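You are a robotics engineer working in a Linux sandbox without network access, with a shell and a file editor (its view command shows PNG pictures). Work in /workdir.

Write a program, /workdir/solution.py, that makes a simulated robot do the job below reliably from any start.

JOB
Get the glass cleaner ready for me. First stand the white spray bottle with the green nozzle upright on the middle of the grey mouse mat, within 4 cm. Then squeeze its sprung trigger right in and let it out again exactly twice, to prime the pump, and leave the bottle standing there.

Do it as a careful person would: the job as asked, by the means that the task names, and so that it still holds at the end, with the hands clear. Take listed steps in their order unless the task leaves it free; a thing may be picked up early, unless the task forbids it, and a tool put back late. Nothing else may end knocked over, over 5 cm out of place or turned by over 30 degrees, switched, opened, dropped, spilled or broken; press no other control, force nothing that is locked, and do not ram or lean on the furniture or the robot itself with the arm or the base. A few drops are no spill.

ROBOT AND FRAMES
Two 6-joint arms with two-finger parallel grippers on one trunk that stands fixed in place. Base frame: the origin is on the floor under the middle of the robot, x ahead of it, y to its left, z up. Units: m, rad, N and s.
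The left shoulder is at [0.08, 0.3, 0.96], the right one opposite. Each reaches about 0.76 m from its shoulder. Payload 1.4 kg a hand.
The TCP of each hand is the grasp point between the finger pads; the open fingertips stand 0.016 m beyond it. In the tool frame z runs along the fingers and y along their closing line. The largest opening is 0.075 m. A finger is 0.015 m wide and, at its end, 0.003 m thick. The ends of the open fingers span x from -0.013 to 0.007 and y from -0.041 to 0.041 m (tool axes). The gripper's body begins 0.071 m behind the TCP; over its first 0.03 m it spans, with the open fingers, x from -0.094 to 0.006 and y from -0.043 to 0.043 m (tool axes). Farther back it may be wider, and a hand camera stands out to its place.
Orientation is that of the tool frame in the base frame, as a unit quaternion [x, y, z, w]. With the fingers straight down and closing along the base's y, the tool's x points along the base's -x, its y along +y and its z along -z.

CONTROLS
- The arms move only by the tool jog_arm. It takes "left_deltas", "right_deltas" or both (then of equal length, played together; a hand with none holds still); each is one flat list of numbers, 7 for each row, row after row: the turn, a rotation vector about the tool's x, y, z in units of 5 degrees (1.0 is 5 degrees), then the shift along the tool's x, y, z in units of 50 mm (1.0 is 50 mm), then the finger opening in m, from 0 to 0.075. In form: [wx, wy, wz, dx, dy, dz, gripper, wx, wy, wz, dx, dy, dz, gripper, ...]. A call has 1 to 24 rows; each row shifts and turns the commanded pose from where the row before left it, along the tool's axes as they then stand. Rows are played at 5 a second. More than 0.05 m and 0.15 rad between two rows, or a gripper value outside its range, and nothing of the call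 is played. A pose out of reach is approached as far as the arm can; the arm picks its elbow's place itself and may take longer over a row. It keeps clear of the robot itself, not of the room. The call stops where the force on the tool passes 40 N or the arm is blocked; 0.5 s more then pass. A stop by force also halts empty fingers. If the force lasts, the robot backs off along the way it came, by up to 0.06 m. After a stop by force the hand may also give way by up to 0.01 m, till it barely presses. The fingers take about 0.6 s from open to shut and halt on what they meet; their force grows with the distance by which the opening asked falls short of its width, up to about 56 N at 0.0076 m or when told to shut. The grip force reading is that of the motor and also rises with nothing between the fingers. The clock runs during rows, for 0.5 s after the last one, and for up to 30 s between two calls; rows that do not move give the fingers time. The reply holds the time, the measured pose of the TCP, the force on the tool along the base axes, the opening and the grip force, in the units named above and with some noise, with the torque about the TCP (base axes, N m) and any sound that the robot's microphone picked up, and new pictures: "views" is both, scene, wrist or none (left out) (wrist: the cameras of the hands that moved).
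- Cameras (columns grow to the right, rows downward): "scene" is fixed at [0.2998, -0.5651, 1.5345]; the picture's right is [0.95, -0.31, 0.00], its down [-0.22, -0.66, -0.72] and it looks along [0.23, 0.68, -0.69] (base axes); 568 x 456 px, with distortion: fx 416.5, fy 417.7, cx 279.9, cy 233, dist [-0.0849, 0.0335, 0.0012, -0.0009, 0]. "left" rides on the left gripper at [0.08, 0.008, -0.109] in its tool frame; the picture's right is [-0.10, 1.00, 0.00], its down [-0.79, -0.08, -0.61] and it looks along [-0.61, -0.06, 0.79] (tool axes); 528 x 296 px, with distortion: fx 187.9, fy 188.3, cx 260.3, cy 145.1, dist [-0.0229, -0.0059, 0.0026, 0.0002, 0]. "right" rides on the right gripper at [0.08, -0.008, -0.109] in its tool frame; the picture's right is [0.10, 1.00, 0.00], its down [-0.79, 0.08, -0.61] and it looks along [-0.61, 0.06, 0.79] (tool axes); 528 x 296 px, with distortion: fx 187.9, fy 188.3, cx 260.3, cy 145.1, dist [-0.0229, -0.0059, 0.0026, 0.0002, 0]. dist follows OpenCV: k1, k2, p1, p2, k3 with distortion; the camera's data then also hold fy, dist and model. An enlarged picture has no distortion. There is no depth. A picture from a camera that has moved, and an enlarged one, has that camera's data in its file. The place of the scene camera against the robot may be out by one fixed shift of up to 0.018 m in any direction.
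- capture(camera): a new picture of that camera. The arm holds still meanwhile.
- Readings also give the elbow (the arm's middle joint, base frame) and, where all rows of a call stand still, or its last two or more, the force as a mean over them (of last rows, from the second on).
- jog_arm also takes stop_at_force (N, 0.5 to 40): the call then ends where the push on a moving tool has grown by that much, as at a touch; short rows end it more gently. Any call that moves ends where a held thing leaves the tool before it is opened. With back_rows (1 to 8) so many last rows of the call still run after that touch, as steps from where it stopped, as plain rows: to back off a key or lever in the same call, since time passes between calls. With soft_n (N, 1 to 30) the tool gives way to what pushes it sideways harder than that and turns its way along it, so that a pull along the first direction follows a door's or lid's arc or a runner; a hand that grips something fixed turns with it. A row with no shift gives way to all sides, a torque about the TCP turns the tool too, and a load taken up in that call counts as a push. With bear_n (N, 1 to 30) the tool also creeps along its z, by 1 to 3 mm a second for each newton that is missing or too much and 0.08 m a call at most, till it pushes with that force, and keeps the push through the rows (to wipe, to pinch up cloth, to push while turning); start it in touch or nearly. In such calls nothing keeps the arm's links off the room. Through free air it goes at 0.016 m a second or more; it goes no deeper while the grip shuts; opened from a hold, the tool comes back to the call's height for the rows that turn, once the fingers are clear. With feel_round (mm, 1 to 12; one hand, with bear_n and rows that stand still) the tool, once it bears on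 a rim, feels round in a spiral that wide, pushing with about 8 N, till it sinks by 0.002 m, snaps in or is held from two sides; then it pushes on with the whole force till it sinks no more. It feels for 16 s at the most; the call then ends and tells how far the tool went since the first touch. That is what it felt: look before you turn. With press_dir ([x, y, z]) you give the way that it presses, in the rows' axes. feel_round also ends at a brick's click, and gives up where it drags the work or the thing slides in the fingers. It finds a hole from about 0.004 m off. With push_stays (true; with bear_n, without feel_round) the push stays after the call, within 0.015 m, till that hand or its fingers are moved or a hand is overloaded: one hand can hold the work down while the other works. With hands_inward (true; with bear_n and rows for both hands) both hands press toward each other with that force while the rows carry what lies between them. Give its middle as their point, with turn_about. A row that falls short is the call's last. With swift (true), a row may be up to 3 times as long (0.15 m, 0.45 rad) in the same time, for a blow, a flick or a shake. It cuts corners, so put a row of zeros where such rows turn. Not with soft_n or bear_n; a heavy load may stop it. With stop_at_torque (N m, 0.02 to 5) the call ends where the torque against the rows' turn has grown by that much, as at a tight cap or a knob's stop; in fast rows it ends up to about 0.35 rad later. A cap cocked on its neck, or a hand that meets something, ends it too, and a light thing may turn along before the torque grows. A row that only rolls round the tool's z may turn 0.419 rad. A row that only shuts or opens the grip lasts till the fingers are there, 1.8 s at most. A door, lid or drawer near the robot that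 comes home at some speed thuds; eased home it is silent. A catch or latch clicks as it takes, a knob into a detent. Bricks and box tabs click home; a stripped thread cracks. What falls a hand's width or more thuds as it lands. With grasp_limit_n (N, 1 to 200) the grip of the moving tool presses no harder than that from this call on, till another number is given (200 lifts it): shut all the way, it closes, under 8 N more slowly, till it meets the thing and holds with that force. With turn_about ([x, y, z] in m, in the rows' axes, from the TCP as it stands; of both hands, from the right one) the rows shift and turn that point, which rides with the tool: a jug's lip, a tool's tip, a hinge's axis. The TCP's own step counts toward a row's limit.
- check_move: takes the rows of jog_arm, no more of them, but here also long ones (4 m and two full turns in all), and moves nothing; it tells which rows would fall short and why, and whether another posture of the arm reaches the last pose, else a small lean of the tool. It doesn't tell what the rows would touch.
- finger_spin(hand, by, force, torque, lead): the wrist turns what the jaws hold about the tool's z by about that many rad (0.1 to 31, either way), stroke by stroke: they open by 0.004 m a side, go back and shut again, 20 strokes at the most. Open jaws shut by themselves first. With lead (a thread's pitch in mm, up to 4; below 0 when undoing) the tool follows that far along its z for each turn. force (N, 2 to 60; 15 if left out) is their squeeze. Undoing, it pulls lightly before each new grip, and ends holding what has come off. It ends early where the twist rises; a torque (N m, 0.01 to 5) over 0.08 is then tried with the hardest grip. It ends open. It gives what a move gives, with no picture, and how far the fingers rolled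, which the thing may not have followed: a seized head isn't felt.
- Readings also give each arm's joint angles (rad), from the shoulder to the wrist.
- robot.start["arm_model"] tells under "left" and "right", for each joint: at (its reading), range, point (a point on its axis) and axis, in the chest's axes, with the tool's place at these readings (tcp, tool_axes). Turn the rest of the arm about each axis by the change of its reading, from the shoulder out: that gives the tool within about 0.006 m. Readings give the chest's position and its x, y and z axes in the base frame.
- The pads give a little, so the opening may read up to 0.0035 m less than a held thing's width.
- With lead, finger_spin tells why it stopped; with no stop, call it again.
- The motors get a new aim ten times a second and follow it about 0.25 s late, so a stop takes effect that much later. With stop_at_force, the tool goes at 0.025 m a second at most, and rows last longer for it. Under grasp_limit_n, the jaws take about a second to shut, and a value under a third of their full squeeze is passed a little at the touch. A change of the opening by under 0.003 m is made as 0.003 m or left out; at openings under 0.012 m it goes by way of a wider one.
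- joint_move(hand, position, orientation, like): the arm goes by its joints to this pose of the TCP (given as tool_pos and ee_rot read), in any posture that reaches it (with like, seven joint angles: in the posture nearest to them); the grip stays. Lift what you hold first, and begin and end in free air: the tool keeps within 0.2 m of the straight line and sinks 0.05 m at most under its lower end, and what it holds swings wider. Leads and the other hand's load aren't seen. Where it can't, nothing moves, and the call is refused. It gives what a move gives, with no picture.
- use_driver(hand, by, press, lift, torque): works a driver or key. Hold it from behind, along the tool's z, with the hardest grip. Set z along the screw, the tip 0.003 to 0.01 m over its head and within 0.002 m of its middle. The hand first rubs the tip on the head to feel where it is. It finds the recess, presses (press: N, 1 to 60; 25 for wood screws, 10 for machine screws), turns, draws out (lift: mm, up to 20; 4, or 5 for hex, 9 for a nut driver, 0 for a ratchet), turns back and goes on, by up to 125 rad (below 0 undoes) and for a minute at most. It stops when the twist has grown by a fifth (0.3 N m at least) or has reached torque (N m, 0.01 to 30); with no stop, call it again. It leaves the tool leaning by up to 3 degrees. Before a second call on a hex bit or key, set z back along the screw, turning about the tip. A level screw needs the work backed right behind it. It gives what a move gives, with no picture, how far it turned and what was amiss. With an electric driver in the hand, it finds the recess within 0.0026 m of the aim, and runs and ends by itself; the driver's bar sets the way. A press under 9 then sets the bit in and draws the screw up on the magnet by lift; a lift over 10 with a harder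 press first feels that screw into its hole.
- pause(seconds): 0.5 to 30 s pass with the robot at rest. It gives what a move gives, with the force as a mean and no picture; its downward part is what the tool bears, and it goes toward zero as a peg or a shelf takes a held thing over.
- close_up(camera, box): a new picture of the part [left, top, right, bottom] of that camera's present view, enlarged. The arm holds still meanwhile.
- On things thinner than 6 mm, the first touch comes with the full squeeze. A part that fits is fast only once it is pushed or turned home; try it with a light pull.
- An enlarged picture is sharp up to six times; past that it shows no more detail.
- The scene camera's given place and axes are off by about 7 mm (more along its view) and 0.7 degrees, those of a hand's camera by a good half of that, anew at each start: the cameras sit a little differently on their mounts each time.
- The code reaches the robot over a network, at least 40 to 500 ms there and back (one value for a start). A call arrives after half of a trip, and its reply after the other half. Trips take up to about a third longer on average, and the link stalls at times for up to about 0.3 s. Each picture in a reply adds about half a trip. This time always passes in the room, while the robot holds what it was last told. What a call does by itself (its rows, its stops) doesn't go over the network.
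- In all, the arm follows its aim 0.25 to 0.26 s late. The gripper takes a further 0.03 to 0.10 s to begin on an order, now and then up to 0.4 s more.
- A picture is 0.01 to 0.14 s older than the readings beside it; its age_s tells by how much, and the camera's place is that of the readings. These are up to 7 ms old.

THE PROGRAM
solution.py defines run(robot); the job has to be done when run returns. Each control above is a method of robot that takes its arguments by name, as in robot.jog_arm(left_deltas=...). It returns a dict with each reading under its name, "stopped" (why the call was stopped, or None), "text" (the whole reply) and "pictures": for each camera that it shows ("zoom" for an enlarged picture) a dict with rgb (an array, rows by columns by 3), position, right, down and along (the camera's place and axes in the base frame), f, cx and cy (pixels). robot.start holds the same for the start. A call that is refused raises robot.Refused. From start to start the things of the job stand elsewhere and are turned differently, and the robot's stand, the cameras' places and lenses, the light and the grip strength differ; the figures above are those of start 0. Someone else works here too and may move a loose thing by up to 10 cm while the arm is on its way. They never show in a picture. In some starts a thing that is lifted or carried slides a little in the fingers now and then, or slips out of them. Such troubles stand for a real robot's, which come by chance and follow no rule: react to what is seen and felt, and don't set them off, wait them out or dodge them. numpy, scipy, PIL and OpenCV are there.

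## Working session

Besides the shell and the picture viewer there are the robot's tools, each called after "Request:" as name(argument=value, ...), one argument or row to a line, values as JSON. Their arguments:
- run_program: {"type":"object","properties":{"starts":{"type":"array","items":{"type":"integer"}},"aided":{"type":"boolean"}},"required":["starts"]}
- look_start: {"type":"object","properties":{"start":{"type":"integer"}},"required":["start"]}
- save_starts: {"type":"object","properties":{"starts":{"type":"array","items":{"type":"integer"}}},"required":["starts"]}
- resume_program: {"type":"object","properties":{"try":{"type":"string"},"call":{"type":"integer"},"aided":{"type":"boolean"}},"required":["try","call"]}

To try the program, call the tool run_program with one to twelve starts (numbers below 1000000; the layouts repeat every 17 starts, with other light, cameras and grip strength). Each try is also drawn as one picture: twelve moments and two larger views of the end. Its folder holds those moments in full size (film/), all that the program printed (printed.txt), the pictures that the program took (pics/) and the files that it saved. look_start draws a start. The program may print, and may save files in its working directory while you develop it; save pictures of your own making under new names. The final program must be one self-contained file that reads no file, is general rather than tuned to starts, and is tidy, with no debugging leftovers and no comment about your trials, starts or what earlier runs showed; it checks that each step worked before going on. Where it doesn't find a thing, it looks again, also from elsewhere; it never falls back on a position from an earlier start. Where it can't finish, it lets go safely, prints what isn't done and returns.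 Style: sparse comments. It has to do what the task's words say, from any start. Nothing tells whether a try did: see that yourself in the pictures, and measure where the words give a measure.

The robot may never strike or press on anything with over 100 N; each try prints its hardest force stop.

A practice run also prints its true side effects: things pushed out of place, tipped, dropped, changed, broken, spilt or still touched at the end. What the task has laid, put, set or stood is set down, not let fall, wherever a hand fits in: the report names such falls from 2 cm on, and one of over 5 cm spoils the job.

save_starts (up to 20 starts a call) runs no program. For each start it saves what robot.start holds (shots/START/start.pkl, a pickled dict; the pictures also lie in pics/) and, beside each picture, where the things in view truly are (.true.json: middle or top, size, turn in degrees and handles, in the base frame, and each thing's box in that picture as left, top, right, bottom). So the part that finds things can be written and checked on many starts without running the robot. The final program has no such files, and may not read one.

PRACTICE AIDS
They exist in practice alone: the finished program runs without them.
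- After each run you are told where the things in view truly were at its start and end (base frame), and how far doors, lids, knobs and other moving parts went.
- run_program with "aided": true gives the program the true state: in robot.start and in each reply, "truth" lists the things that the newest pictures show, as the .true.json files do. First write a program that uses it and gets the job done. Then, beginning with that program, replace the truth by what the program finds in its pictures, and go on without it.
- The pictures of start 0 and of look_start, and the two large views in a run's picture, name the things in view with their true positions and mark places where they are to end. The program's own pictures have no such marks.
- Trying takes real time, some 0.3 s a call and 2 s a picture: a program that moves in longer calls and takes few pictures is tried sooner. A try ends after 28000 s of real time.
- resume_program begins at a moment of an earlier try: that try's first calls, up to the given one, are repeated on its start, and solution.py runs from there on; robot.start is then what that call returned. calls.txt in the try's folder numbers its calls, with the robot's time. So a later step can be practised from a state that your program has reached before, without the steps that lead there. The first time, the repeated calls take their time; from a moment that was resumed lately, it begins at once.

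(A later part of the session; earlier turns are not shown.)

```bash
cd /workdir && cat build.sh && ./build.sh && wc -l solution.py src/*.py && sed -n 1,420p solution.py
```

```text
#!/bin/sh
cd /workdir; cat src/*.py > solution.py; [ "$1" = spy ] && cat dev/spy.py >> solution.py; python3 -c "import ast;ast.parse(open('solution.py').read())"
 1054 solution.py
   67 src/00_head.py
   89 src/10_view.py
  262 src/20_bottle.py
   67 src/25_mat.py
   48 src/30_fingers.py
  273 src/40_hand.py
  248 src/50_job.py
 2108 total
"""Stand the spray bottle on the mouse mat and prime its pump with two squeezes."""
import re
from itertools import product

import cv2
import numpy as np
from scipy.spatial import ConvexHull
from scipy.spatial.transform import Rotation

MM = 0.001
DEG = np.pi / 180
DESK = 0.80
MAT_SIZE = np.array([0.23, 0.19])
MAT_TOP = DESK + 0.003
OPEN = 0.075
UP = np.array([0.0, 0.0, 1.0])


class Trouble(Exception):
    """A step did not work."""


# ---------------------------------------------------------------- geometry

def rot(vector):
    return cv2.Rodrigues(np.asarray(vector, float))[0]


def rotvec(R):
    return Rotation.from_matrix(R).as_rotvec()


def frame(R=np.eye(3), p=(0, 0, 0)):
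    T = np.eye(4)
    T[:3, :3], T[:3, 3] = R, p
    return T


def inverse(T):
    return frame(T[:3, :3].T, -T[:3, :3].T @ T[:3, 3])


def apply(T, points):
    return np.asarray(points) @ T[:3, :3].T + T[:3, 3]


def shifted(T, offset):
    return frame(T[:3, :3], T[:3, 3] + offset)


def unit(v):
    return v / (np.linalg.norm(v, axis=-1, keepdims=True) + 1e-12)


def wrap(angle):
    return (angle + np.pi) % (2 * np.pi) - np.pi


def heading(v):
    return np.arctan2(v[1], v[0])


def gap(a, b):
    """The distance between two poses, seen from above."""
    return float(np.linalg.norm((a - b)[:2, 3]))


# ---------------------------------------------------------------- pictures

def camera_pose(picture):
    axes = np.array([picture["right"], picture["down"], picture["along"]]).T
    return frame(Rotation.from_matrix(axes).as_matrix(), picture["position"])


class View:
    """A picture without distortion, with the camera's pose."""

    def __init__(self, picture, pose=None):
        self.f = np.array([picture["f"], picture.get("fy", picture["f"])], float)
        self.centre = np.array([picture["cx"], picture["cy"]], float)
        self.pose = camera_pose(picture) if pose is None else pose
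        self.eye = self.pose[:3, 3]
        rgb = np.asarray(picture["rgb"], np.uint8)
        if picture.get("dist") is not None:
            K = np.array([[self.f[0], 0, self.centre[0]], [0, self.f[1], self.centre[1]], [0, 0, 1]])
            rgb = cv2.undistort(rgb, K, np.asarray(picture["dist"], float))
        self.size = np.array(rgb.shape[1::-1])
        self.rgb = cv2.GaussianBlur(rgb.astype(np.float32), (0, 0), 0.7)
        r, g, b = cv2.split(np.log(self.rgb + 10))
        green = [g - (1 - k) * r - k * b for k in (0.22, 0.42)]
        green = np.minimum(*(x - np.median(x) for x in green))
        self.teal = np.clip((green - 0.04) / 0.12, 0, 1) * (self.rgb[..., 0] < 225)

    def project(self, points):
        local = apply(inverse(self.pose), points)
        return self.centre + self.f * local[..., :2] / np.maximum(local[..., 2:], 1e-3)

    def rays(self, pixels):
        flat = (np.asarray(pixels, float) - self.centre) / self.f
        return unit(np.concatenate([flat, np.ones_like(flat[..., :1])], -1) @ self.pose[:3, :3].T)

    def scale(self, point):
        """Pixels per metre at a point."""
        return self.f[0] / max(apply(inverse(self.pose), point)[2], 0.02)

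    def shows(self, pixels):
        return np.all((pixels > 2) & (pixels < self.size - 3), axis=-1)


def sample(image, pixels):
    return cv2.remap(image, pixels.astype(np.float32), None, cv2.INTER_LINEAR, borderMode=cv2.BORDER_REPLICATE)


def find_edges(view, pixels, normals, teal_side, reach):
    """Offset along each normal to the best edge, and how clear that edge is (0 to 1)."""
    steps = np.arange(-reach - 3, reach + 4)
    line = pixels[:, None] + steps[:, None] * normals[:, None]
    colour, teal = sample(view.rgb, line), sample(view.teal, line)
    change = np.linalg.norm(colour[:, 4:-2] - colour[:, 2:-4], axis=-1)
    contrast = change / (colour[:, 3:-3].mean(-1) + 25)
    fall = np.clip((teal[:, :-6] - teal[:, 6:]) * teal_side[:, None], 0, 1)
    strength = np.tanh(contrast * 5) * np.where(teal_side[:, None] != 0, 0.7 + 0.3 * fall, 1)
    padded = np.pad(change, ((0, 0), (1, 1)), constant_values=np.inf)
    peak = (change >= padded[:, :-2]) & (change > padded[:, 2:])
    score = strength * peak * np.exp(-0.7 * (steps[3:-3] / reach) ** 2)
    rows, best = np.arange(len(pixels)), np.clip(score.argmax(1), 1, 2 * reach - 1)
    a, b, c = (change[rows, best + k] for k in (-1, 0, 1))
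    fine = np.clip(0.5 * (c - a) / np.maximum(2 * b - a - c, 1e-3), -0.5, 0.5)
    return best - reach + fine, (strength * peak)[rows, best]


def fit_edges(view, outline, pose, prior, about, spread, reaches):
    """Move a model until its outline lies on the picture's edges; returns the pose and the share that fits."""
    share = 0.0
    for reach in reaches:
        points, normals, teal_side, weight = outline(pose)
        if len(points) < 12:
            return pose, 0.0
        pixels = view.project(apply(pose, points))
        offsets, clarity = find_edges(view, pixels, normals, teal_side, reach)
        targets = pixels + offsets[:, None] * normals
        for _ in range(4):
            world, pivot = apply(pose, points), apply(pose, about)
            pixels = view.project(world)
            miss = ((targets - pixels) * normals).sum(1)
            slope = np.stack([((view.project(world + 1e-5 * e) - pixels) * normals).sum(1) for e in np.eye(3)], 1) / 1e-5
            J = np.hstack([slope, np.cross(world - pivot, slope)])
            w = 0.3 * weight * clarity / (1 + (miss / (0.25 * reach)) ** 2) / max(1.0, 0.1 * reach) ** 2
            drift = np.r_[apply(prior, about) - pivot, rotvec(prior[:3, :3] @ pose[:3, :3].T)]
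            step = np.linalg.solve((J.T * w) @ J + np.diag(spread ** -2.0), (J.T * w) @ miss + drift / spread ** 2)
            R = rot(step[3:]) @ pose[:3, :3]
            pose = frame(R, pivot + step[:3] - R @ about)
        share = np.average(clarity / (1 + (miss / 1.5) ** 4), weights=weight)
    return pose, share


# ---------------------------------------------------------------- the bottle
# Its frame: origin under the neck, x the way the nozzle points, z up. Profiles are in mm.

COLLAR = np.array([0, 0, 0.216])
SEARCH = 20
NOZZLE = [(45, 251.5), (57.8, 251.5), (57.8, 266.2), (45, 266.2)]
TRIGGER = [[(39.2, 199.6), (44.3, 200.3), (46.9, 219), (40.2, 220.7)],
           [(40.2, 220.7), (46.9, 219), (40.2, 246), (31.4, 244)]]
HEAD = [[(-14.8, 237.2), (12, 238.3), (44.5, 248.7), (43.3, 269.7), (-23.1, 266.2), (-31.1, 260.3), (-33.4, 254.3)],
        [(-14.8, 237.2), (-33.4, 254.3), (-39.7, 229.5), (-34.1, 224.9)]]
FLASK = [(207.4, 13.6, 13.6, 2), (188, 13.6, 13.6, 2), (175, 14.8, 14.7, 2.5), (158, 24.1, 20.5, 2.4),
         (140, 33.8, 21.3, 2.5), (120, 44.3, 26.1, 2.4), (100, 52.8, 29.1, 3), (5, 52.8, 29.1, 3)]
FAR_SPREAD = np.array([0.05, 0.05, 0.002, DEG, DEG, 1])
FOOT_SPREAD = np.array([0.03, 0.03, 0.02, 1.5 * DEG, 1.5 * DEG, 0.1])
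NEAR_SPREAD = np.array([0.05, 0.05, 0.05, 4 * DEG, 4 * DEG, 1])
TRACK_SPREAD = np.array([0.005, 0.005, 0.005, 1.5 * DEG, 1.5 * DEG, 3 * DEG])
HELD_SPREAD = np.array([0.008, 0.008, 0.008, 5 * DEG, 5 * DEG, 8 * DEG])
SMALL_SLIDES = ((-4, 4), (-6, 6), (-4, 4), (-6, 6))
LARGE_SLIDES = ((-6, 2, 10), (0, 11, 22), (0, 9), (-24, -12, 0, 12, 24))


class Solid:
    """A convex part; edges of weight 0 only hide what lies behind."""

    def __init__(self, points, teal=False, weight=1.0):
        hull = ConvexHull(points)
        self.points, self.teal, self.weight = points[hull.vertices], teal, weight
        self.planes = np.unique(hull.equations.round(6), axis=0)


def rings(*levels):
    """Rounded sections, each given as height, half length, half width and squareness."""
    t = np.arange(24) * np.pi / 12
    c, s = np.cos(t), np.sin(t)
    return MM * np.vstack([np.c_[np.c_[a * c, b * s] / (abs(c) ** n + abs(s) ** n)[:, None] ** (1 / n), np.full(24, h)]
                           for h, a, b, n in levels])


def slab(profile, half, bevel):
    profile = np.array(profile, float)
    along = unit(np.roll(profile, -1, 0) - profile)
    inner = profile + 1.4 * bevel * unit(along - np.roll(along, 1, 0))
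    layers = [(profile, half - bevel), (profile, bevel - half), (inner, half), (inner, -half)]
    return MM * np.vstack([np.c_[p[:, 0], np.full(len(p), y), p[:, 1]] for p, y in layers])


BOTTLE = [
    Solid(rings((207.4, 16.5, 16.5, 2), (225.7, 16.5, 16.5, 2)), teal=True),
    Solid(rings((225.7, 10.5, 10.5, 2), (241, 10.5, 10.5, 2)), teal=True, weight=0.5),
    Solid(slab(NOZZLE, 7.9, 0.6), teal=True),
    *(Solid(slab(profile, 6.8, 0.6), teal=True) for profile in TRIGGER),
    *(Solid(slab(profile, 11.6, 1), weight=0.6) for profile in HEAD),
    *(Solid(rings(*pair), weight=0.5) for pair in zip(FLASK[:-2], FLASK[1:])),
    Solid(rings(*FLASK[-2:]), weight=0),
]
WITH_FOOT = BOTTLE[:-1] + [Solid(rings(*FLASK[-2:]))]


def first_hit(parts, view, pose, pixels):
    """Index of the part seen at each pixel, or -1."""
    eye = apply(inverse(pose), view.eye)
    rays = (view.rays(pixels) @ pose[:3, :3]).astype(np.float32)
    nearest, index = np.full(rays.shape[:-1], np.inf), np.full(rays.shape[:-1], -1)
    for i, part in enumerate(parts):
        planes = part.planes.astype(np.float32)
        rate = rays @ planes[:, :3].T + np.float32(1e-9)
        t = -(planes[:, :3] @ eye + planes[:, 3]).astype(np.float32) / rate
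        enter, leave = np.where(rate < 0, t, 0).max(-1), np.where(rate > 0, t, np.inf).min(-1)
        hit = (enter < leave) & (enter < nearest)
        nearest[hit], index[hit] = enter[hit], i
    return index


def teal_parts(parts):
    return np.array([part.teal for part in parts] + [False])


def silhouette(parts, view, pose):
    """Model points on the visible outlines, with their normals, teal side and weight."""
    scale = view.scale(apply(pose, COLLAR))
    points, normals, owner = [], [], []
    for i, part in enumerate(parts):
        if not part.weight:
            continue
        pixels = view.project(apply(pose, part.points))
        ring = cv2.convexHull(pixels.astype(np.float32), returnPoints=False).ravel()
        ring = np.r_[ring, ring[0]]
        sides = np.diff(pixels[ring], axis=0)
        run = np.r_[0, np.cumsum(np.linalg.norm(sides, axis=1))]
        spacing = max(1.5, 1.6 * MM * scale)
        at = np.arange(spacing / 2, run[-1], spacing)
        k = np.searchsorted(run, at) - 1
        t = ((at - run[k]) / (run[k + 1] - run[k]))[:, None]
        points.append(part.points[ring[k]] * (1 - t) + part.points[ring[k + 1]] * t)
        normals.append(unit(sides[k])[:, ::-1] * [1, -1])
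        owner.append(np.full(len(at), i))
    points, normals, owner = np.vstack(points), np.vstack(normals), np.concatenate(owner)
    pixels = view.project(apply(pose, points))
    inner, outer = first_hit(parts, view, pose, np.stack([pixels - s * scale * MM * normals for s in (0.5, -1.0)]))
    teal = teal_parts(parts)
    teal_side = teal[inner].astype(int) - teal[outer]
    keep = (inner == owner) & ((teal_side != 0) | (outer < 0)) & view.shows(pixels)
    weight = np.array([part.weight for part in parts])[owner]
    return points[keep], normals[keep], teal_side[keep], weight[keep]


def head_patch(view, pose, margin=0):
    """A grid of pixels, about 2.5 mm apart, that covers the head."""
    collar = apply(pose, COLLAR)
    step = 2.5 * MM * view.scale(collar)
    ticks = np.arange(-30 - margin, 31 + margin) * step
    return view.project(collar) + np.stack(np.meshgrid(ticks, ticks), -1), step


def teal_overlap(view, pose):
    grid, _ = head_patch(view, pose)
    shown = view.shows(grid)
    model, seen = teal_parts(BOTTLE)[first_hit(BOTTLE, view, pose, grid)] * shown, sample(view.teal, grid) * shown
    return 2 * (model * seen).sum() / (model.sum() + seen.sum() + 5)


def refine_bottle(view, pose, prior, spread, parts, reaches=(6, 6, 4, 4, 2.5, 2.5, 1.5, 1.5)):
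    """Fit the bottle to the picture; returns its pose and the share of its outline that fits."""
    scale = view.scale(apply(pose, COLLAR))
    reaches = [max(3, int(r * MM * scale)) for r in reaches]
    return fit_edges(view, lambda T: silhouette(parts, view, T), pose, prior, COLLAR, spread, reaches)


def slid_onto_edges(view, pose, parts, span):
    """The pose, shifted across and along the line of sight by up to span to where its outline meets most edges."""
    collar = apply(pose, COLLAR)
    points, normals, _, weight = silhouette(parts, view, pose)
    if len(points) < 12:
        return pose
    middle, scale = view.project(collar), view.scale(collar)
    light = cv2.GaussianBlur(np.log(view.rgb.mean(-1) + 15), (0, 0), 0.8 * MM * scale)
    ticks = np.arange(-span, span + MM, 1.5 * MM) * scale
    shifts = np.stack(np.meshgrid(ticks, ticks), -1).reshape(-1, 1, 2)
    guesses = []
    for nearer in np.linspace(-span, span, 5):
        zoom = 1 + nearer / np.linalg.norm(collar - view.eye)
        pixels = middle + zoom * (view.project(apply(pose, points)) - middle) + shifts
        outside, inside = (sample(light, pixels + s * MM * scale * normals) for s in (1, -1))
        marks = np.tanh(5 * np.abs(outside - inside)) @ weight
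        place = view.eye + view.rays(middle + shifts[marks.argmax(), 0]) * np.linalg.norm(collar - view.eye) / zoom
        guesses.append((marks.max(), shifted(pose, place - collar)))
    return max(guesses, key=lambda g: g[0])[1]


def track_bottle(view, prior, parts):
    """The bottle within some 2 cm of where it is expected, and the share of its outline that fits."""
    plain = refine_bottle(view, prior, prior, TRACK_SPREAD, parts)
    slid = refine_bottle(view, slid_onto_edges(view, prior, parts, 0.02), prior, TRACK_SPREAD, parts)
    return slid if slid[1] > plain[1] + 0.04 else plain


def slid_bottle(view, pose, ahead, parts_at):
    """The bottle between fingers that point ahead, where it may have tipped, sunk, crept out and turned."""
    def fit(guess, *reaches):
        return refine_bottle(view, guess, guess, HELD_SPREAD, parts_at(guess), *reaches)

    def search(start, slides):
        neck, rough = apply(start, COLLAR - 0.02 * UP), []
        for tip, sink, creep, turn in product(*slides):
            R = rot(tip * DEG * np.cross(UP, ahead))
            guess = frame(R, neck - R @ neck + creep * MM * ahead) @ start
            rough.append(fit(guess @ frame(rot(turn * DEG * UP), -sink * MM * UP), (7, 5, 3, 2)))
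        rough.sort(key=lambda f: -f[1])
        return max((fit(guess) for guess, _ in rough[:5]), key=lambda f: f[1])

    fits = [fit(pose), search(pose, SMALL_SLIDES)]
    if max(share for _, share in fits) < 0.65:
        fits.append(search(pose, LARGE_SLIDES))
        fits.append(search(fits[-1][0], SMALL_SLIDES))
    return max(fits, key=lambda f: f[1])


def standing(foot, yaw):
    return frame(rot(yaw * UP), foot)


def match_head(view, collar, yaws, zooms):
    """Coarse guesses, best first, for a bottle whose collar is near a point."""
    teal = teal_parts(BOTTLE)
    grid, _ = head_patch(view, standing(collar - COLLAR, 0))
    wide, step = head_patch(view, standing(collar - COLLAR, 0), margin=SEARCH)
    middle = view.project(collar)
    blurred = cv2.GaussianBlur(view.teal, (0, 0), 0.5 * step)
    seen = [sample(blurred, middle + (wide - middle) * zoom) for zoom in zooms]
    guesses = []
    for yaw in yaws:
        model = teal[first_hit(BOTTLE, view, standing(collar - COLLAR, yaw), grid)].astype(np.float32)
        model = cv2.GaussianBlur(model, (0, 0), 0.6)
        for zoom, patch in zip(zooms, seen):
            _, mark, _, at = cv2.minMaxLoc(cv2.matchTemplate(patch, model, cv2.TM_CCORR_NORMED))
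            ray = view.rays(middle + (np.array(at) - SEARCH) * step * zoom)
            guesses.append((mark, standing(view.eye + ray * np.linalg.norm(collar - view.eye) / zoom - COLLAR, yaw)))
    return sorted(guesses, key=lambda g: -g[0])


def teal_blobs(view):
    """The thickest spot of each teal patch, with its radius, biggest first."""
    mask = (view.teal > 0.45).astype(np.uint8)
    count, labels = cv2.connectedComponents(mask)
    depth = cv2.distanceTransform(cv2.morphologyEx(mask, cv2.MORPH_CLOSE, np.ones((3, 3), np.uint8)), cv2.DIST_L2, 5)
    blobs = []
    for i in range(1, count):
        here = np.where(labels == i, depth, 0)
        blobs.append((np.argwhere(here > 0.95 * here.max())[0, ::-1].astype(float), float(here.max())))
    return sorted((b for b in blobs if b[1] > 1.8), key=lambda b: -b[1])


def likely_bottles(view, collars, zooms):
    """The best few coarse guesses that differ from each other."""
    yaws = np.arange(-180, 180, 15) * DEG
    guesses = sorted((g for c in collars for g in match_head(view, c, yaws, zooms)), key=lambda g: -g[0])
    picked = []
    for mark, pose in guesses:
        if mark > 0.75 * guesses[0][0] and len(picked) < 6 and all(
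                abs(wrap(heading(pose[:, 0]) - heading(p[:, 0]))) > 20 * DEG or gap(pose, p) > 0.03 for p in picked):
            picked.append(pose)
    return picked


def best_bottle(view, guesses, spread):
    """The guess that fits best once refined, and its mark from 0 to 1."""
    fits = [refine_bottle(view, pose, pose, spread, BOTTLE) for pose in guesses]
    fits = [(pose, (share + teal_overlap(view, pose)) / 2) for pose, share in fits]
    return max(fits, key=lambda fit: fit[1], default=(None, 0.0))


def at_height(view, ray, height):
    return view.eye + ray * (height - view.eye[2]) / min(ray[2], -0.02)


def bottle_from_afar(view):
    """The standing bottle in a picture from above. Its foot gives its place, as that shares the mat's plane."""
    collars = []
    for pixel, radius in teal_blobs(view):
        collar = at_height(view, view.rays(pixel), DESK + COLLAR[2])
        if 0.25 < collar[0] < 0.95 and abs(collar[1]) < 0.65 and 5 * MM < radius / view.scale(collar) < 22 * MM:
            collars.append(collar)
    pose, mark = best_bottle(view, likely_bottles(view, collars[:8], [1.0]), FAR_SPREAD)
    if pose is None:
        return None, 0.0
    pose, _ = refine_bottle(view, pose, pose, FOOT_SPREAD, WITH_FOOT, (8, 8, 6, 6, 4, 4, 3, 3))
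    return standing(at_height(view, pose[:3, 3] - view.eye, MAT_TOP), heading(pose[:, 0])), mark


def bottle_from_near(view, expected):
    """The standing bottle in a picture of a hand's camera, at its expected place or elsewhere."""
    collars = []
    for pixel, radius in teal_blobs(view)[:3]:
        ray = view.rays(pixel)
        collar = view.eye + ray * view.f[0] * 0.011 / radius / (ray @ view.pose[:3, 2])
        if abs(collar[2] - DESK - COLLAR[2]) < 0.15 and np.linalg.norm(collar - view.eye) < 0.8:
            collars.append(collar)
    nearby = match_head(view, apply(expected, COLLAR), [heading(expected[:, 0])], [0.9, 1.0, 1.1])
    guesses = [pose for _, pose in nearby] + likely_bottles(view, collars, 1.12 ** np.arange(-3, 7))
    return best_bottle(view, guesses, NEAR_SPREAD)


# ---------------------------------------------------------------- the mat
```

```bash
cd /workdir && sed -n 420,1060p solution.py
```

```text
def bottle_mask(view, bottle):
    """The pixels that the bottle hides."""
    mask = np.zeros(view.size[::-1], np.float32)
    for part in BOTTLE if bottle is not None else []:
        cv2.fillConvexPoly(mask, cv2.convexHull(view.project(apply(bottle, part.points)).astype(np.int32)), 1)
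    return cv2.dilate(mask, np.ones((7, 7)))


def mat_edges(view, pose, hidden):
    """Points along the mat's straight edges, with their normals in the picture."""
    corners = np.c_[np.array([(1, 1), (-1, 1), (-1, -1), (1, -1), (1, 1)]) * MAT_SIZE / 2, np.zeros(5)]
    t = np.linspace(0.08, 0.92, 30)[:, None]
    points = np.vstack([a + t * (b - a) for a, b in zip(corners, corners[1:])])
    pixels = view.project(apply(pose, points))
    along = np.repeat(unit(pixels[29::30] - pixels[::30]), 30, axis=0)
    keep = view.shows(pixels) & (apply(inverse(view.pose) @ pose, points)[:, 2] > 0.02)
    keep &= sample(hidden, pixels[None])[0] < 0.5
    return points[keep], along[keep, ::-1] * [1, -1], np.zeros(keep.sum()), np.ones(keep.sum())


def mat_guesses(view, hidden, last):
    """Marks and poses of the mat-sized rectangles that are plain, grey and edged, best first."""
    cell = 5 * MM
    ticks = np.arange(-120, 121) * cell
    grid = np.stack([*np.meshgrid(ticks, ticks), np.zeros((len(ticks),) * 2)], -1)
    shade = np.log(view.rgb + 15) @ np.float32([[0.33, -2.0, -1.5], [0.33, 0, 3.0], [0.33, 2.0, -1.5]])
    length, width = np.round(MAT_SIZE / cell / 2).astype(int)
    guesses = []
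    for yaw in np.arange(0, 180, 4) * DEG:
        plane = frame(rot([0, 0, yaw]), [0.52, 0.1, MAT_TOP])
        world = apply(plane, grid)
        pixels = view.project(world)
        shown = view.shows(pixels) & ((world - view.eye) @ view.pose[:3, 2] > 0.02)
        middle = (np.abs(world[..., 0] - 0.52) < 0.24) & (np.abs(world[..., 1] - 0.1) < 0.42)
        if not (shown & middle).any():
            continue
        top = sample(shade, pixels)
        across, down = (np.linalg.norm(np.roll(top, 1, k) - np.roll(top, -1, k), axis=-1) for k in (1, 0))
        bluer = top[..., 1] - np.median(top[shown & middle, 1])
        plain = shown * np.clip(bluer / 0.15, 0, 1) / (1 + (np.hypot(across, down) / 0.12) ** 4) * (top[..., 0] > 3.9)
        ends, sides = (shown * np.tanh(np.maximum(s * (across - down), 0) / 0.15) for s in (1, -1))
        behind = sample(hidden, pixels) > 0.5
        plain[behind], ends[behind], sides[behind] = 0.7, 0.5, 0.5
        ends, sides = cv2.blur(ends, (1, 2 * width - 5)), cv2.blur(sides, (2 * length - 5, 1))
        edged = sum(np.roll(ends, s * length, 1) + np.roll(sides, s * width, 0) for s in (1, -1)) / 4
        marks = middle * edged * cv2.blur(plain, (2 * length - 3, 2 * width - 3))
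        if last is not None:
            marks *= 1 + 0.4 * (np.linalg.norm(world - last[:3, 3], axis=-1) < 0.012)
        at = np.unravel_index(marks.argmax(), marks.shape)
        guesses.append((np.sqrt(max(marks[at], 0)), frame(plane[:3, :3], world[at])))
    return sorted(guesses, key=lambda g: -g[0])


def mat_in(view, bottle=None, last=None):
    """The mat's pose and a mark from 0 to about 1; the place where it was last seen needs less proof."""
    hidden = bottle_mask(view, bottle)
    guesses = mat_guesses(view, hidden, last)
    if not guesses:
        return None, 0.0
    mark, guess = guesses[0]
    reaches = [max(3, int(r * MM * view.scale(guess[:3, 3]))) for r in (10, 8, 6, 5)]
    spread = np.array([0.02, 0.02, 0.001, 0.3 * DEG, 0.3 * DEG, 0.2])
    return fit_edges(view, lambda T: mat_edges(view, T, hidden), guess, guess, np.zeros(3), spread, reaches)[0], mark


# ---------------------------------------------------------------- the fingers
# A finger's outline as its camera sees it, in the tool frame, with y counted from the inner face.

FINGER = MM * np.array([(6.5, 19.2, -42), (6.5, 11.7, -24), (6.5, 6.7, -12), (6.5, 4.1, 3), (6.5, 1.9, 14.8),
                        (4.6, 0, 16.4), (-4.9, 0, 16.6), (-10.4, 0, 12), (-25.2, 0, -8), (-37.7, 0, -28)])
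FINGER_ROOT = MM * np.array([(6.5, 19, -68), (6.5, 0, -68), (-58, 0, -58)])
PALM = MM * np.array([(x, y, z) for x in (-94, 8) for y in (-43, 43) for z in (-100, -62)])


def finger_outlines(opening):
    return [(FINGER + [0, opening / 2, 0]) * [1, side, 1] for side in (1, -1)]


def hand_solids(pose, opening):
    roots = [(FINGER_ROOT + [0, opening / 2, 0]) * [1, side, 1] for side in (1, -1)]
    shapes = [np.vstack(pair) for pair in zip(finger_outlines(opening), roots)] + [PALM]
    return [Solid(apply(pose, shape), weight=0) for shape in shapes]


def finger_edges(view, pose, opening):
    points, normals = [], []
    for chain, side in zip(finger_outlines(opening), (1, -1)):
        pixels = view.project(apply(pose, chain))
        for i, along in enumerate(np.diff(pixels, axis=0)):
            n = max(2, int(np.linalg.norm(along) / 3))
            points.append(np.linspace(chain[i], chain[i + 1], 2 * n + 1)[1::2])
            normals.append(np.tile(side * unit(along)[::-1] * [-1, 1], (n, 1)))
    points, normals = np.vstack(points), np.vstack(normals)
    keep = view.shows(view.project(apply(pose, points)))
    return points[keep], normals[keep], np.zeros(keep.sum()), np.ones(keep.sum())


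def fingers_in(view, opening):
    """Where the fingers are in a view posed in the tool frame, and the share of their outline that fits."""
    points, normals, _, _ = finger_edges(view, np.eye(4), opening)
    pixels, tips = view.project(points), np.array([0, 0, 0.01])
    scale = view.scale(tips)
    light = cv2.GaussianBlur(np.log(view.rgb[..., :2].mean(-1) + 15), (0, 0), 0.4 * MM * scale)
    ticks = np.arange(-12, 12.1, 0.6) * MM * scale
    shifts = np.stack(np.meshgrid(ticks, ticks), -1).reshape(-1, 1, 2)
    outside, inside = (sample(light, pixels + shifts + s * MM * scale * normals) for s in (1, -1))
    shift = shifts[np.tanh(4 * (outside - inside)).mean(1).argmax(), 0]
    pose = frame(p=view.pose[:3, :2] @ shift / scale)
    reaches = [max(3, int(r * MM * scale)) for r in (3, 2.5, 2, 1.5, 1, 1)]
    spread = np.array([0.004] * 3 + [0.4 * DEG] * 3)
    return fit_edges(view, lambda T: finger_edges(view, T, opening), pose, np.eye(4), view.eye, spread, reaches)


# ---------------------------------------------------------------- the arms

WRIST = np.array([-0.044, 0, -0.167])
UPPER_ARM, FOREARM, WRIST_LINK, SHOULDER = 0.264, 0.252, 0.074, 0.02
WEIGHT = 9.8
PART_WEIGHT = 3.0
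STANDOFFS = (0.16, 0.145, 0.13, 0.115)
HAND_POINTS = np.array([(0, y, z) for y in (-0.04, 0, 0.04) for z in (0.016, -0.03, -0.08, -0.13, -0.18, -0.24)])


def level(yaw, pitch=0.0):
    """Fingers horizontal with the camera beneath; a positive pitch lowers the tips."""
    return rot([0, 0, yaw]) @ rot([0, np.pi / 2 + pitch, 0])


def drawn_back(pose, distance):
    return shifted(pose, -distance * unit(pose[:3, 2] * [1, 1, 0]))


def between(a, b, t):
    return frame(a[:3, :3] @ rot(t * rotvec(a[:3, :3].T @ b[:3, :3])), a[:3, 3] + t * (b[:3, 3] - a[:3, 3]))


def ease(t):
    return t * t * (3 - 2 * t)


def corner(a, b, opposite):
    """The angle between two sides of a triangle."""
    return np.arccos(np.clip((a * a + b * b - opposite * opposite) / (2 * a * b), -1, 1))


def zoom_on(robot, camera, view, point, radius):
    """An enlarged picture of what lies round a point."""
    half = np.clip(radius * view.scale(point), 25, view.size[1] / 2 - 1)
    middle = np.clip(view.project(point), half, view.size - half)
    return robot.close_up(camera=camera, box=np.r_[middle - half, middle + half].tolist())["pictures"]["zoom"]


class Hand:
    """One arm. Its poses are the readings, corrected by the lean that its camera has shown."""

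    def __init__(self, robot, side):
        self.robot, self.side, self.sign = robot, side, 1 if side == "left" else -1
        self.reply, self.opening, self.lean = robot.start, OPEN, np.zeros(2)
        joints = np.array(robot.start["arm_model"][side]["point"]) + robot.start["chest position"]
        self.base = np.r_[joints[0, :2], joints[1, 2]]
        self.aim = self.pose
        self.lens = robot.start["pictures"][side]
        self.mount = inverse(self.pose) @ camera_pose(self.lens)
        self.calibrated = False
        self.misses = []

    def read(self, name):
        return np.array(self.reply[f"{self.side}_{name}"])

    @property
    def pose(self):
        return self.leaned(frame(Rotation.from_quat(self.read("ee_rot")).as_matrix(), self.read("tool_pos")), 1)

    @property
    def width(self):
        return float(self.read("grip_width"))

    @property
    def holds(self):
        return 0.022 < self.width < 0.039

    def hinge(self, pose):
        """The common direction of the shoulder's, elbow's and wrist's axes."""
        return unit(np.cross(UP, apply(pose, WRIST) - self.base))

    def leaned(self, pose, sign):
        pitch, roll = sign * self.lean
        return frame(rot(pitch * self.hinge(pose)) @ pose[:3, :3] @ rot([0, 0, roll]), pose[:3, 3])

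    def braced(self, pose, load):
        """Where to aim so that the soft joints hold a level pose under a load."""
        hinge = self.hinge(pose)
        out = np.cross(hinge, UP)
        shoulder, wrist = self.base + SHOULDER * out, apply(pose, WRIST) - WRIST_LINK * out
        span = np.linalg.norm(wrist - shoulder)
        elbow = shoulder + rot(-corner(UPPER_ARM, span, FOREARM) * hinge) @ (wrist - shoulder) * UPPER_ARM / span
        aim = pose
        for joint, stiffness in ((wrist, 10), (elbow, 80), (shoulder, 80)):
            R = rot(-hinge * load * ((pose[:3, 3] - joint) @ out) / stiffness)
            aim = frame(R, joint - R @ joint) @ aim
        return aim

    def strains(self, pose):
        """How near a pose takes the wrist's pitch, the wrist's yaw and the elbow to their limits; 1 is out of reach."""
        wrist = apply(pose, WRIST) - self.base
        bend = abs(wrap(heading(pose[:, 2]) - heading(wrist)))
        rise = np.arctan2(pose[2, 2], np.hypot(*pose[:2, 2]) * max(np.cos(bend), 0.1))
        out, up = np.hypot(*wrist[:2]) - SHOULDER - WRIST_LINK * np.cos(rise), wrist[2] - WRIST_LINK * np.sin(rise)
        span = np.hypot(out, up)
        droop = corner(FOREARM, span, UPPER_ARM) - np.arctan2(up, out)
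        return (droop + rise - 0.7) / 0.55, bend / (80 * DEG), max((span - 0.39) / 0.12, (0.2 - span) / 0.09)

    def strain(self, pose):
        return max(self.strains(pose))

    def cocked(self, pose):
        return self.strains(pose)[0]

    def effort(self, pose):
        """How awkward it is to reach a grip; directions that have failed count extra."""
        strain = max(self.strain(pose), self.strain(drawn_back(pose, STANDOFFS[-1])))
        way = heading(pose[:, 2])
        failures = sum(abs(wrap(way - miss)) < 15 * DEG for miss in self.misses)
        return np.inf if strain >= 1 else strain ** 2 + 3 * strain ** 8 + 0.3 * (way / (60 * DEG)) ** 4 + 1.5 * failures

    def play(self, poses, openings=None):
        """Move the aim by the steps between the poses."""
        read = [self.leaned(pose, -1) for pose in poses]
        steps = [inverse(a) @ b for a, b in zip(read, read[1:])]
        openings = [self.opening] * len(steps) if openings is None else openings
        rows = [[*rotvec(s[:3, :3]) / (5 * DEG), *s[:3, 3] / 0.05, w] for s, w in zip(steps, openings)]
        offset = self.aim @ inverse(poses[0])
        for i in range(0, len(rows), 24):
            self.reply = self.robot.jog_arm(**{f"{self.side}_deltas": np.ravel(rows[i:i + 24]).tolist()})
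            stopped = self.reply["stopped"]
            short = next((text for name, text in self.reply.items() if "out of reach" in name), None)
            if stopped or short:
                self.aim = self.pose if stopped else offset @ poses[i + int(re.search(r"\d+", short)[0]) - 1]
                self.opening = min(openings[i:i + 24])
                raise Trouble(f"the {self.side} arm did not get through: {stopped or short}")
        self.aim, self.opening = offset @ poses[-1], openings[-1]

    def go(self, path, speed):
        """Go along path(0..1), easing in and out."""
        poses = [path(t) for t in np.linspace(0, 1, 21)]
        steps = [inverse(a) @ b for a, b in zip(poses, poses[1:])]
        pace = max(max(np.linalg.norm(s[:3, 3]), 0.3 * np.linalg.norm(rotvec(s[:3, :3]))) for s in steps)
        self.play([path(t) for t in ease(np.linspace(0, 1, int(150 * pace / speed) + 3))])

    def move(self, goal, speed):
        start = self.pose
        self.go(lambda t: between(start, goal, t), speed)

    def advance(self, goal, speed):
        """Line up, then end with a straight run ahead, so that the joints' friction always lags the same way."""
        start = self.pose
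        run_up = drawn_back(goal, max((goal - start)[:3, 3] @ goal[:3, 2] - 0.02, 0.025))
        self.go(lambda t: between(start, run_up, 2 * t) if t < 0.5 else between(run_up, goal, 2 * t - 1), speed)

    def withdraw(self, distance):
        """Draw straight back, slowly; near the shoulder the tips go down to spare the wrist."""
        start = shifted(self.pose, 0.004 * UP)
        goals = [drawn_back(frame(level(heading(start[:, 2]), pitch * DEG), start[:3, 3]), distance)
                 for pitch in (-4, 2, 8, 14, 20)]
        self.move(min(goals, key=lambda goal: max(self.cocked(goal), 0.8)), 0.05)

    def aim_at(self, aim):
        """Move the aim to a pose, as far as the wrist can pitch up."""
        start = self.aim
        part = max(t for t in np.linspace(0, 1, 11) if t == 0 or self.cocked(between(start, aim, t)) < 0.97)
        self.go(lambda t: between(start, aim, part * t), 0.08)

    def hop(self, goal, lift):
        """Lift the held bottle, carry it and lower it in one call, as a call may not end with joints sagging so far."""
        start, rows = self.pose, np.arange(1, 25)
        pace = np.interp(rows, [3, 7, 16, 20], [0, 1, 1, 0])
        way = np.cumsum(pace) / pace.sum()
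        heights = np.interp(rows, [0, 4, 18, 23], [0, lift, lift, 0])
        loads = np.interp(rows, [0, 3, 19, 24], [PART_WEIGHT, WEIGHT, WEIGHT, PART_WEIGHT])
        aims = [self.braced(shifted(between(start, goal, t), height * UP), load)
                for t, height, load in zip(way, heights, loads)]
        if max(map(self.cocked, aims)) > 1:
            self.misses.append(heading(start[:, 2]))
            raise Trouble("the wrist cannot carry the bottle in this grip")
        self.aim_at(self.braced(start, PART_WEIGHT))
        self.play([self.aim] + aims)

    def grip(self, *openings):
        self.play([self.pose] * (len(openings) + 1), openings)

    def swing(self, start, goal, dip, hop):
        """A path that turns about the arm's base, drawn in by dip and raised by hop on the way."""
        ends = []
        for pose in (start, goal):
            wrist = apply(pose, WRIST) - self.base
            ends.append((heading(wrist), frame(rot([0, 0, -heading(wrist)]) @ pose[:3, :3],
                                               [np.hypot(*wrist[:2]), 0, wrist[2]])))
< truncated lines 299-305 >
...local @ frame(p=-WRIST)
        return path

    def travel(self, goal, bottle=None):
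        """Go to a pose by the plainest way that keeps clear of the bottle."""
        start, ticks = self.pose, np.linspace(0, 1, 25)

        def room(pose):
            if bottle is None:
                return 1.0
            aside = np.linalg.norm((apply(pose, HAND_POINTS) - apply(bottle, COLLAR))[:, :2], axis=1).min()
            return max(aside, pose[2, 3] - DESK - 0.30)

        needed = min(room(start), room(goal), 0.14) - 0.01
        limit = max(self.strain(start), self.strain(goal), 0.95) + 0.02
        paths = [self.swing(start, goal, dip, hop) for hop in (0, 0.3) for dip in (0, 0.04, 0.08, 0.12, 0.16)]
        faults = [max(max(10 * (needed - room(p)), self.strain(p) - limit, 0) for p in map(path, ticks)) for path in paths]
        if min(faults) > 0.3:
            raise Trouble(f"the {self.side} arm has no free way")
        self.go(paths[int(np.argmin(faults))], 0.2)

    def park(self, bottle, yaw):
        R = level(self.sign * yaw)
        goal = frame(R, self.base + [0, 0, 0.08] + 0.38 * R[:, 2])
        if np.linalg.norm(goal[:3, 3] - self.pose[:3, 3]) > 0.02:
            self.travel(goal, bottle)

    def look_round(self, bottle, yaw):
        """A view of the desk from this hand's side of it, turned inward by yaw."""
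        self.calibrate()
        turned = frame(rot(-self.sign * yaw * UP), self.base)
        self.travel(turned @ frame(level(0, 60 * DEG), [0.21, 0, 0.3]) @ frame(p=-WRIST), bottle)
        return View(self.robot.capture(camera=self.side)["pictures"][self.side], self.pose @ self.mount)

    def calibrate(self):
        """Find how the camera really sits, from its view of the open fingers."""
        if not self.calibrated:
            picture = zoom_on(self.robot, self.side, View(self.lens, self.mount), np.array([-0.008, 0, -0.005]), 0.075)
            fingers, share = fingers_in(View(picture, self.mount), self.width)
            if share > 0.75:
                self.mount, self.calibrated = inverse(fingers) @ self.mount, True

    def look(self, bottle, doubt=0.0):
        pose = self.pose @ self.mount
        return View(zoom_on(self.robot, self.side, View(self.lens, pose), apply(bottle, COLLAR), 0.085 + doubt), pose)

    def parts_at(self, bottle):
        return BOTTLE + hand_solids(inverse(bottle) @ self.pose, self.width)

    def track(self, view, bottle):
        """The bottle near where it is expected, or None."""
        seen, share = track_bottle(view, bottle, self.parts_at(bottle))
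        as_expected = np.linalg.norm(apply(seen, COLLAR) - apply(bottle, COLLAR)) < 0.008
        return seen if share > (0.5 if as_expected else 0.55) else None

    def check_hold(self, held):
        """The bottle's pose in the hand, after any slide."""
        if not self.holds:
            raise Trouble("the fingers do not hold the neck")
        bottle = self.pose @ held
        for needed in (0.56, 0.53, 0.5):
            seen, share = slid_bottle(self.look(bottle), bottle, unit(self.pose[:3, 2] * [1, 1, 0]), self.parts_at)
            if share > needed:
                return inverse(self.pose) @ seen
        return held

    def locate(self, bottle, doubt=0.0):
        """Look at the standing bottle, expected within doubt of a pose. Its upright also gives the hand's lean."""
        view = self.look(bottle, doubt)
        seen = None if doubt else self.track(view, bottle)
        if seen is None:
            seen, mark = bottle_from_near(view, bottle)
            if mark < 0.55:
                raise Trouble(f"the {self.side} camera does not see the bottle")
        pose, tilt = self.pose, np.cross(seen[:3, 2], UP)
        if np.linalg.norm(tilt) > np.sin(12 * DEG):
            raise Trouble("the bottle does not look upright")
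        axes = np.c_[self.hinge(pose), pose[:3, 2]][:2]
        self.lean = self.lean + np.linalg.solve(axes.T @ axes + 0.5 * np.eye(2), axes.T @ tilt[:2])
        seen = self.pose @ inverse(pose) @ seen
        return standing(apply(seen, COLLAR) - COLLAR, heading(seen[:, 0]))


# ---------------------------------------------------------------- the job

NECK_HEIGHT = 0.186
NECK_OPENING = 0.056
LOOSE = 0.039
PARKING = np.array([55, 35, 70]) * DEG
SWEEP = np.array([15, 30, 45]) * DEG
AWKWARD = 3.5


def neck_grip(angle):
    """The hand's pose on the neck, in the bottle's frame; from behind it stays lower, under the head's tail."""
    return drawn_back(frame(level(angle, -4 * DEG), [0, 0, NECK_HEIGHT - 0.004 * abs(np.cos(angle))]), 0.005)


def neck_cost(angle):
    """Grips from the side are best: there the head comes to rest on the fingers if the bottle slides."""
    return np.interp(abs(angle) / DEG, [20, 30, 45, 70, 85, 90, 100], [2.5, 1.2, 0.6, 0.35, 0.03, 0, 0.2])


def has_slid(grip):
    return grip[2, 3] > NECK_HEIGHT + 0.008 or grip[2, 2] > np.sin(12 * DEG)


def trigger_grip(side):
    """The hand's pose with one finger behind the collar and one before the trigger."""
    return drawn_back(frame(level(side * np.pi / 2, -5 * DEG), [0.015, 0, 0.196]), 0.002)


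class Job:
    """Places on the desk are compared within one camera's view; self.bottle is the pose that the hands go by."""

    def __init__(self, robot):
        self.robot = robot
        self.hands = [Hand(robot, side) for side in ("left", "right")]
        self.bottle = self.camera = self.seen = self.mat = None
        self.busy = self.held = None
        self.opening = OPEN
        self.lifted = self.placed = False
        self.squeezes = 0

    def scene(self):
        return View(self.robot.capture(camera="scene")["pictures"]["scene"])

    def viewpoints(self):
        for yaw in PARKING:
            for hand in self.hands:
                hand.park(self.bottle, yaw)
            yield "scene", self.scene()
        for hand in self.hands:
            for yaw in SWEEP:
                yield hand.side, hand.look_round(self.bottle, yaw)
            hand.park(self.bottle, PARKING[0])

    def survey(self):
        """Find the bottle and the mat in one view, with the arms out of the way."""
        for camera, view in self.viewpoints():
            bottle, mark = bottle_from_afar(view)
            if 0.4 < mark < 0.72:
                picture = zoom_on(self.robot, camera, view, apply(bottle, 0.7 * COLLAR), 0.19)
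                bottle, mark = bottle_from_afar(View(picture, view.pose))
            if mark > 0.65:
                self.bottle = bottle
                mat, mark = mat_in(view, bottle, self.mat)
                if mark > 0.68:
                    self.camera, self.seen, self.mat = camera, bottle, mat
                    return
        raise Trouble("the standing bottle or the mat is not to be seen")

    def way_left(self):
        """The shift from the bottle to the mat's middle, seen anew as far as the arm does not hide them."""
        if self.camera == "scene":
            view = self.scene()
            bottle, mark = bottle_from_afar(view)
            if mark > 0.68 and gap(bottle, self.bottle) < 0.06:
                self.seen = bottle
            elif gap(self.seen, self.bottle) > 0.045:
                self.seen = self.bottle
            mat, mark = mat_in(view, self.seen, self.mat)
            if mark > 0.78:
                self.mat = mat
        return (self.mat - self.seen)[:3, 3] * [1, 1, 0]

    def squeeze_plan(self, bottle):
        plans = [(hand.effort(bottle @ trigger_grip(side)), hand, side) for hand in self.hands for side in (1, -1)]
        return min(plans, key=lambda plan: plan[0])

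    def carry_plan(self, hands, angles):
        """The hand, its grip's angle and the bottle's turn that suit the lifting and the squeezing best."""
        middle, yaw, turns = self.mat[:3, 3], heading(self.bottle[:, 0]), np.arange(-80, 81, 10) * DEG
        later = [min(max(self.squeeze_plan(standing(middle, yaw + turn + slip))[0] for slip in (-0.15, 0.15)), 10)
                 for turn in turns]
        plans = []
        for hand, angle in product(hands, angles):
            grip = neck_grip(angle)
            cost = neck_cost(angle) + (hand.effort(self.bottle @ grip) if hand is not self.busy else 0)
            if cost < np.inf:
                plans += [(cost + hand.effort(standing(middle, yaw + turn) @ grip) + rest + 0.2 * turn ** 2,
                           hand, angle, turn) for turn, rest in zip(turns, later)]
        cost, *plan = min(plans, key=lambda plan: plan[0], default=(np.inf,))
        if cost == np.inf:
            raise Trouble("the bottle or the mat is out of reach")
        return plan

    def in_place(self, hand, grip, tolerance):
        miss = inverse(self.bottle @ grip) @ hand.pose
        return np.abs(miss[:3, 3] * [0.75, 1, 0.75]).max() < tolerance and np.linalg.norm(rotvec(miss[:3, :3])) < 6 * DEG

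    def settle(self, hand, grip, tolerance, speed=0.06):
        """Advance by sight till the hand has this pose against the bottle."""
        for slack in (1, 1, 1.5, 2):
            hand.advance(self.bottle @ grip, speed)
            before, self.bottle = self.bottle, hand.locate(self.bottle)
            if gap(before, self.bottle) > 0.025:
                raise Trouble("the bottle has moved")
            if self.in_place(hand, grip, slack * tolerance):
                return
        raise Trouble("the hand does not get into place")

    def reach(self, hand, grip, opening):
        """Bring the fingers round the bottle in stages."""
        for other in self.hands:
            if other is not hand:
                other.park(self.bottle, PARKING[0])
        hand.calibrate()
        hand.opening = opening
        goal = self.bottle @ grip
        hand.misses.append(heading(goal[:, 2]))
        standoff = min(STANDOFFS, key=lambda d: max(hand.strain(drawn_back(goal, d)), 0.9))
        hand.travel(drawn_back(goal, standoff), self.bottle)
        hand.calibrate()
        self.bottle = hand.locate(self.bottle, 0.13)
        if max(hand.strain(drawn_back(self.bottle @ grip, d)) for d in (0, 0.1)) > 1.08:
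            raise Trouble("the bottle is out of this hand's reach")
        self.busy = hand
        self.settle(hand, drawn_back(grip, 0.1), 0.012, 0.1)
        self.settle(hand, drawn_back(grip, 0.045), 0.004)
        self.settle(hand, grip, 0.0035)
        hand.misses.pop()

    def stand_up(self, hand):
        """Take the weight off the arm, and bring the bottle upright over its base as far as the wrist allows."""
        self.lifted = False
        for relieved in (False, True, True, True, True):
            self.held = hand.check_hold(self.held)
            bottle = hand.pose @ self.held
            self.bottle = standing(bottle[:3, 3], heading(bottle[:, 0]))
            if relieved and (bottle[2, 2] > np.cos(2 * DEG) or hand.cocked(hand.aim) > 0.88):
                return
            goal = self.bottle @ inverse(self.held)
            hand.aim_at(hand.aim @ inverse(hand.pose) @ goal if relieved else goal)

    def let_go(self):
        """Loosen the grip and draw back; a bottle that still leans on the fingers follows them onto its base."""
        hand = self.busy
        if hand is None:
            return
        if self.lifted and hand.holds:
            self.stand_up(hand)
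        self.held, self.lifted = None, False
        if hand.opening < self.opening:
            hand.grip(*np.linspace(max(hand.width - 0.004, 0), self.opening, 5))
        room = (self.bottle - hand.pose)[:3, 3] @ unit(hand.pose[:3, 2] * [1, 1, 0])
        hand.withdraw(np.clip(0.105 - room, 0.02, 0.15))
        self.busy = None

    def carry(self):
        hand, angle, _ = self.carry_plan(self.hands, np.arange(-100, 101, 5) * DEG)
        self.opening = LOOSE
        self.reach(hand, neck_grip(angle), NECK_OPENING)
        way = self.way_left()
        _, _, turn = self.carry_plan([hand], [angle])
        self.held = inverse(hand.pose) @ self.bottle
        hand.grip(0.0, 0.0)
        hand.aim = hand.pose
        self.held = hand.check_hold(self.held)
        for lift in (0.045, 0.025, 0.025):
            start = hand.pose @ self.held
            end = standing(start[:3, 3] + way, heading(start[:, 0]) + turn)
            self.lifted = True
            hand.hop(end @ inverse(self.held), lift)
            self.stand_up(hand)
            self.seen = shifted(self.bottle, (self.seen - start)[:3, 3])
            way, turn = self.way_left(), 0.0
            if np.linalg.norm(way) < 0.013 or has_slid(inverse(self.held)):
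                break
        self.let_go()

    def squeeze(self, hand):
        """Press the trigger to its stop and let it out. The hand follows, so that the rear finger stays by the collar."""
        start, inward = hand.pose, -self.bottle[:3, 0]
        path = [shifted(start, d * inward) for d in (0, 0.002, 0.004) + (0.0055,) * 6]
        hand.grip(0.071, 0.067, 0.064)
        hand.play(path, [0.06, 0.056, 0.052, 0.048, 0.044, 0.04, 0.04, 0.04])
        pressed = 0.043 < hand.width < 0.055
        self.squeezes += pressed
        hand.play(path[::-1], [0.044, 0.048, 0.052, 0.056, 0.06, 0.066, OPEN, OPEN])
        if not pressed:
            raise Trouble("the trigger did not go right in")

    def prime(self):
        _, hand, side = self.squeeze_plan(self.bottle)
        grip, self.opening = trigger_grip(side), OPEN
        self.reach(hand, grip, OPEN)
        if np.linalg.norm(self.way_left()) > 0.036:
            raise Trouble("the bottle is no longer on the mat's middle")
        while self.squeezes < 2:
            if not self.in_place(hand, grip, 0.005):
                self.settle(hand, grip, 0.0035)
            self.squeeze(hand)
            self.bottle = hand.locate(self.bottle)
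        self.let_go()

    def step(self):
        """Look, and do what is next; True once all is done."""
        self.let_go()
        self.placed = False
        self.survey()
        self.placed = gap(self.seen, self.mat) < (0.03 if self.squeezes else 0.022)
        if self.placed and self.squeezes == 2:
            return True
        if self.placed and self.squeeze_plan(self.bottle)[0] < AWKWARD:
            self.prime()
        else:
            self.carry()
        return False

    def give_up(self):
        try:
            self.let_go()
        except (Trouble, self.robot.Refused) as trouble:
            print(f"The hand could not draw back: {trouble}")
        if not self.placed:
            print("Not done: the bottle was not seen standing on the middle of the mat.")
        if self.squeezes < 2:
            print(f"Not done: the trigger was squeezed {self.squeezes} of 2 times.")


def run(robot):
    job = Job(robot)
    for _ in range(14):
        try:
            if job.step():
                print("Done: the bottle stands on the middle of the mat and its pump is primed.")
                return
        except (Trouble, robot.Refused) as trouble:
            print(f"Starting again: {trouble}")
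    job.give_up()
```

```bash
cd /workdir && sed -i 's/(0.03 if self.squeezes else 0.022)/(0.03 if self.squeezes else 0.02)/' src/50_job.py && ./build.sh && grep -n "def swing" -A 22 solution.py && python3 -m pyflakes solution.py 2>&1 | head; grep -n "truth\|open(\|pickle\|imwrite" solution.py
```

```text
711:    def swing(self, start, goal, dip, hop):
712-        """A path that turns about the arm's base, drawn in by dip and raised by hop on the way."""
713-        ends = []
714-        for pose in (start, goal):
715-            wrist = apply(pose, WRIST) - self.base
716-            ends.append((heading(wrist), frame(rot([0, 0, -heading(wrist)]) @ pose[:3, :3],
717-                                               [np.hypot(*wrist[:2]), 0, wrist[2]])))
718-
719-        def path(t):
720-            bulge = np.sin(np.pi * t)
721-            local = between(ends[0][1], ends[1][1], ease(t) if dip or hop else t)
722-            turn = ends[0][0] + (ease(t) if dip or hop else t) * (ends[1][0] - ends[0][0])
723-            local = shifted(local, [-dip * bulge, 0, hop * bulge])
724-            return frame(rot([0, 0, turn]), self.base) @ local @ frame(p=-WRIST)
725-        return path
726-
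727-    def travel(self, goal, bottle=None):
728-        """Go to a pose by the plainest way that keeps clear of the bottle."""
729-        start, ticks = self.pose, np.linspace(0, 1, 25)
730-
731-        def room(pose):
732-            if bottle is None:
733-                return 1.0
python3.13: No module named pyflakes
```

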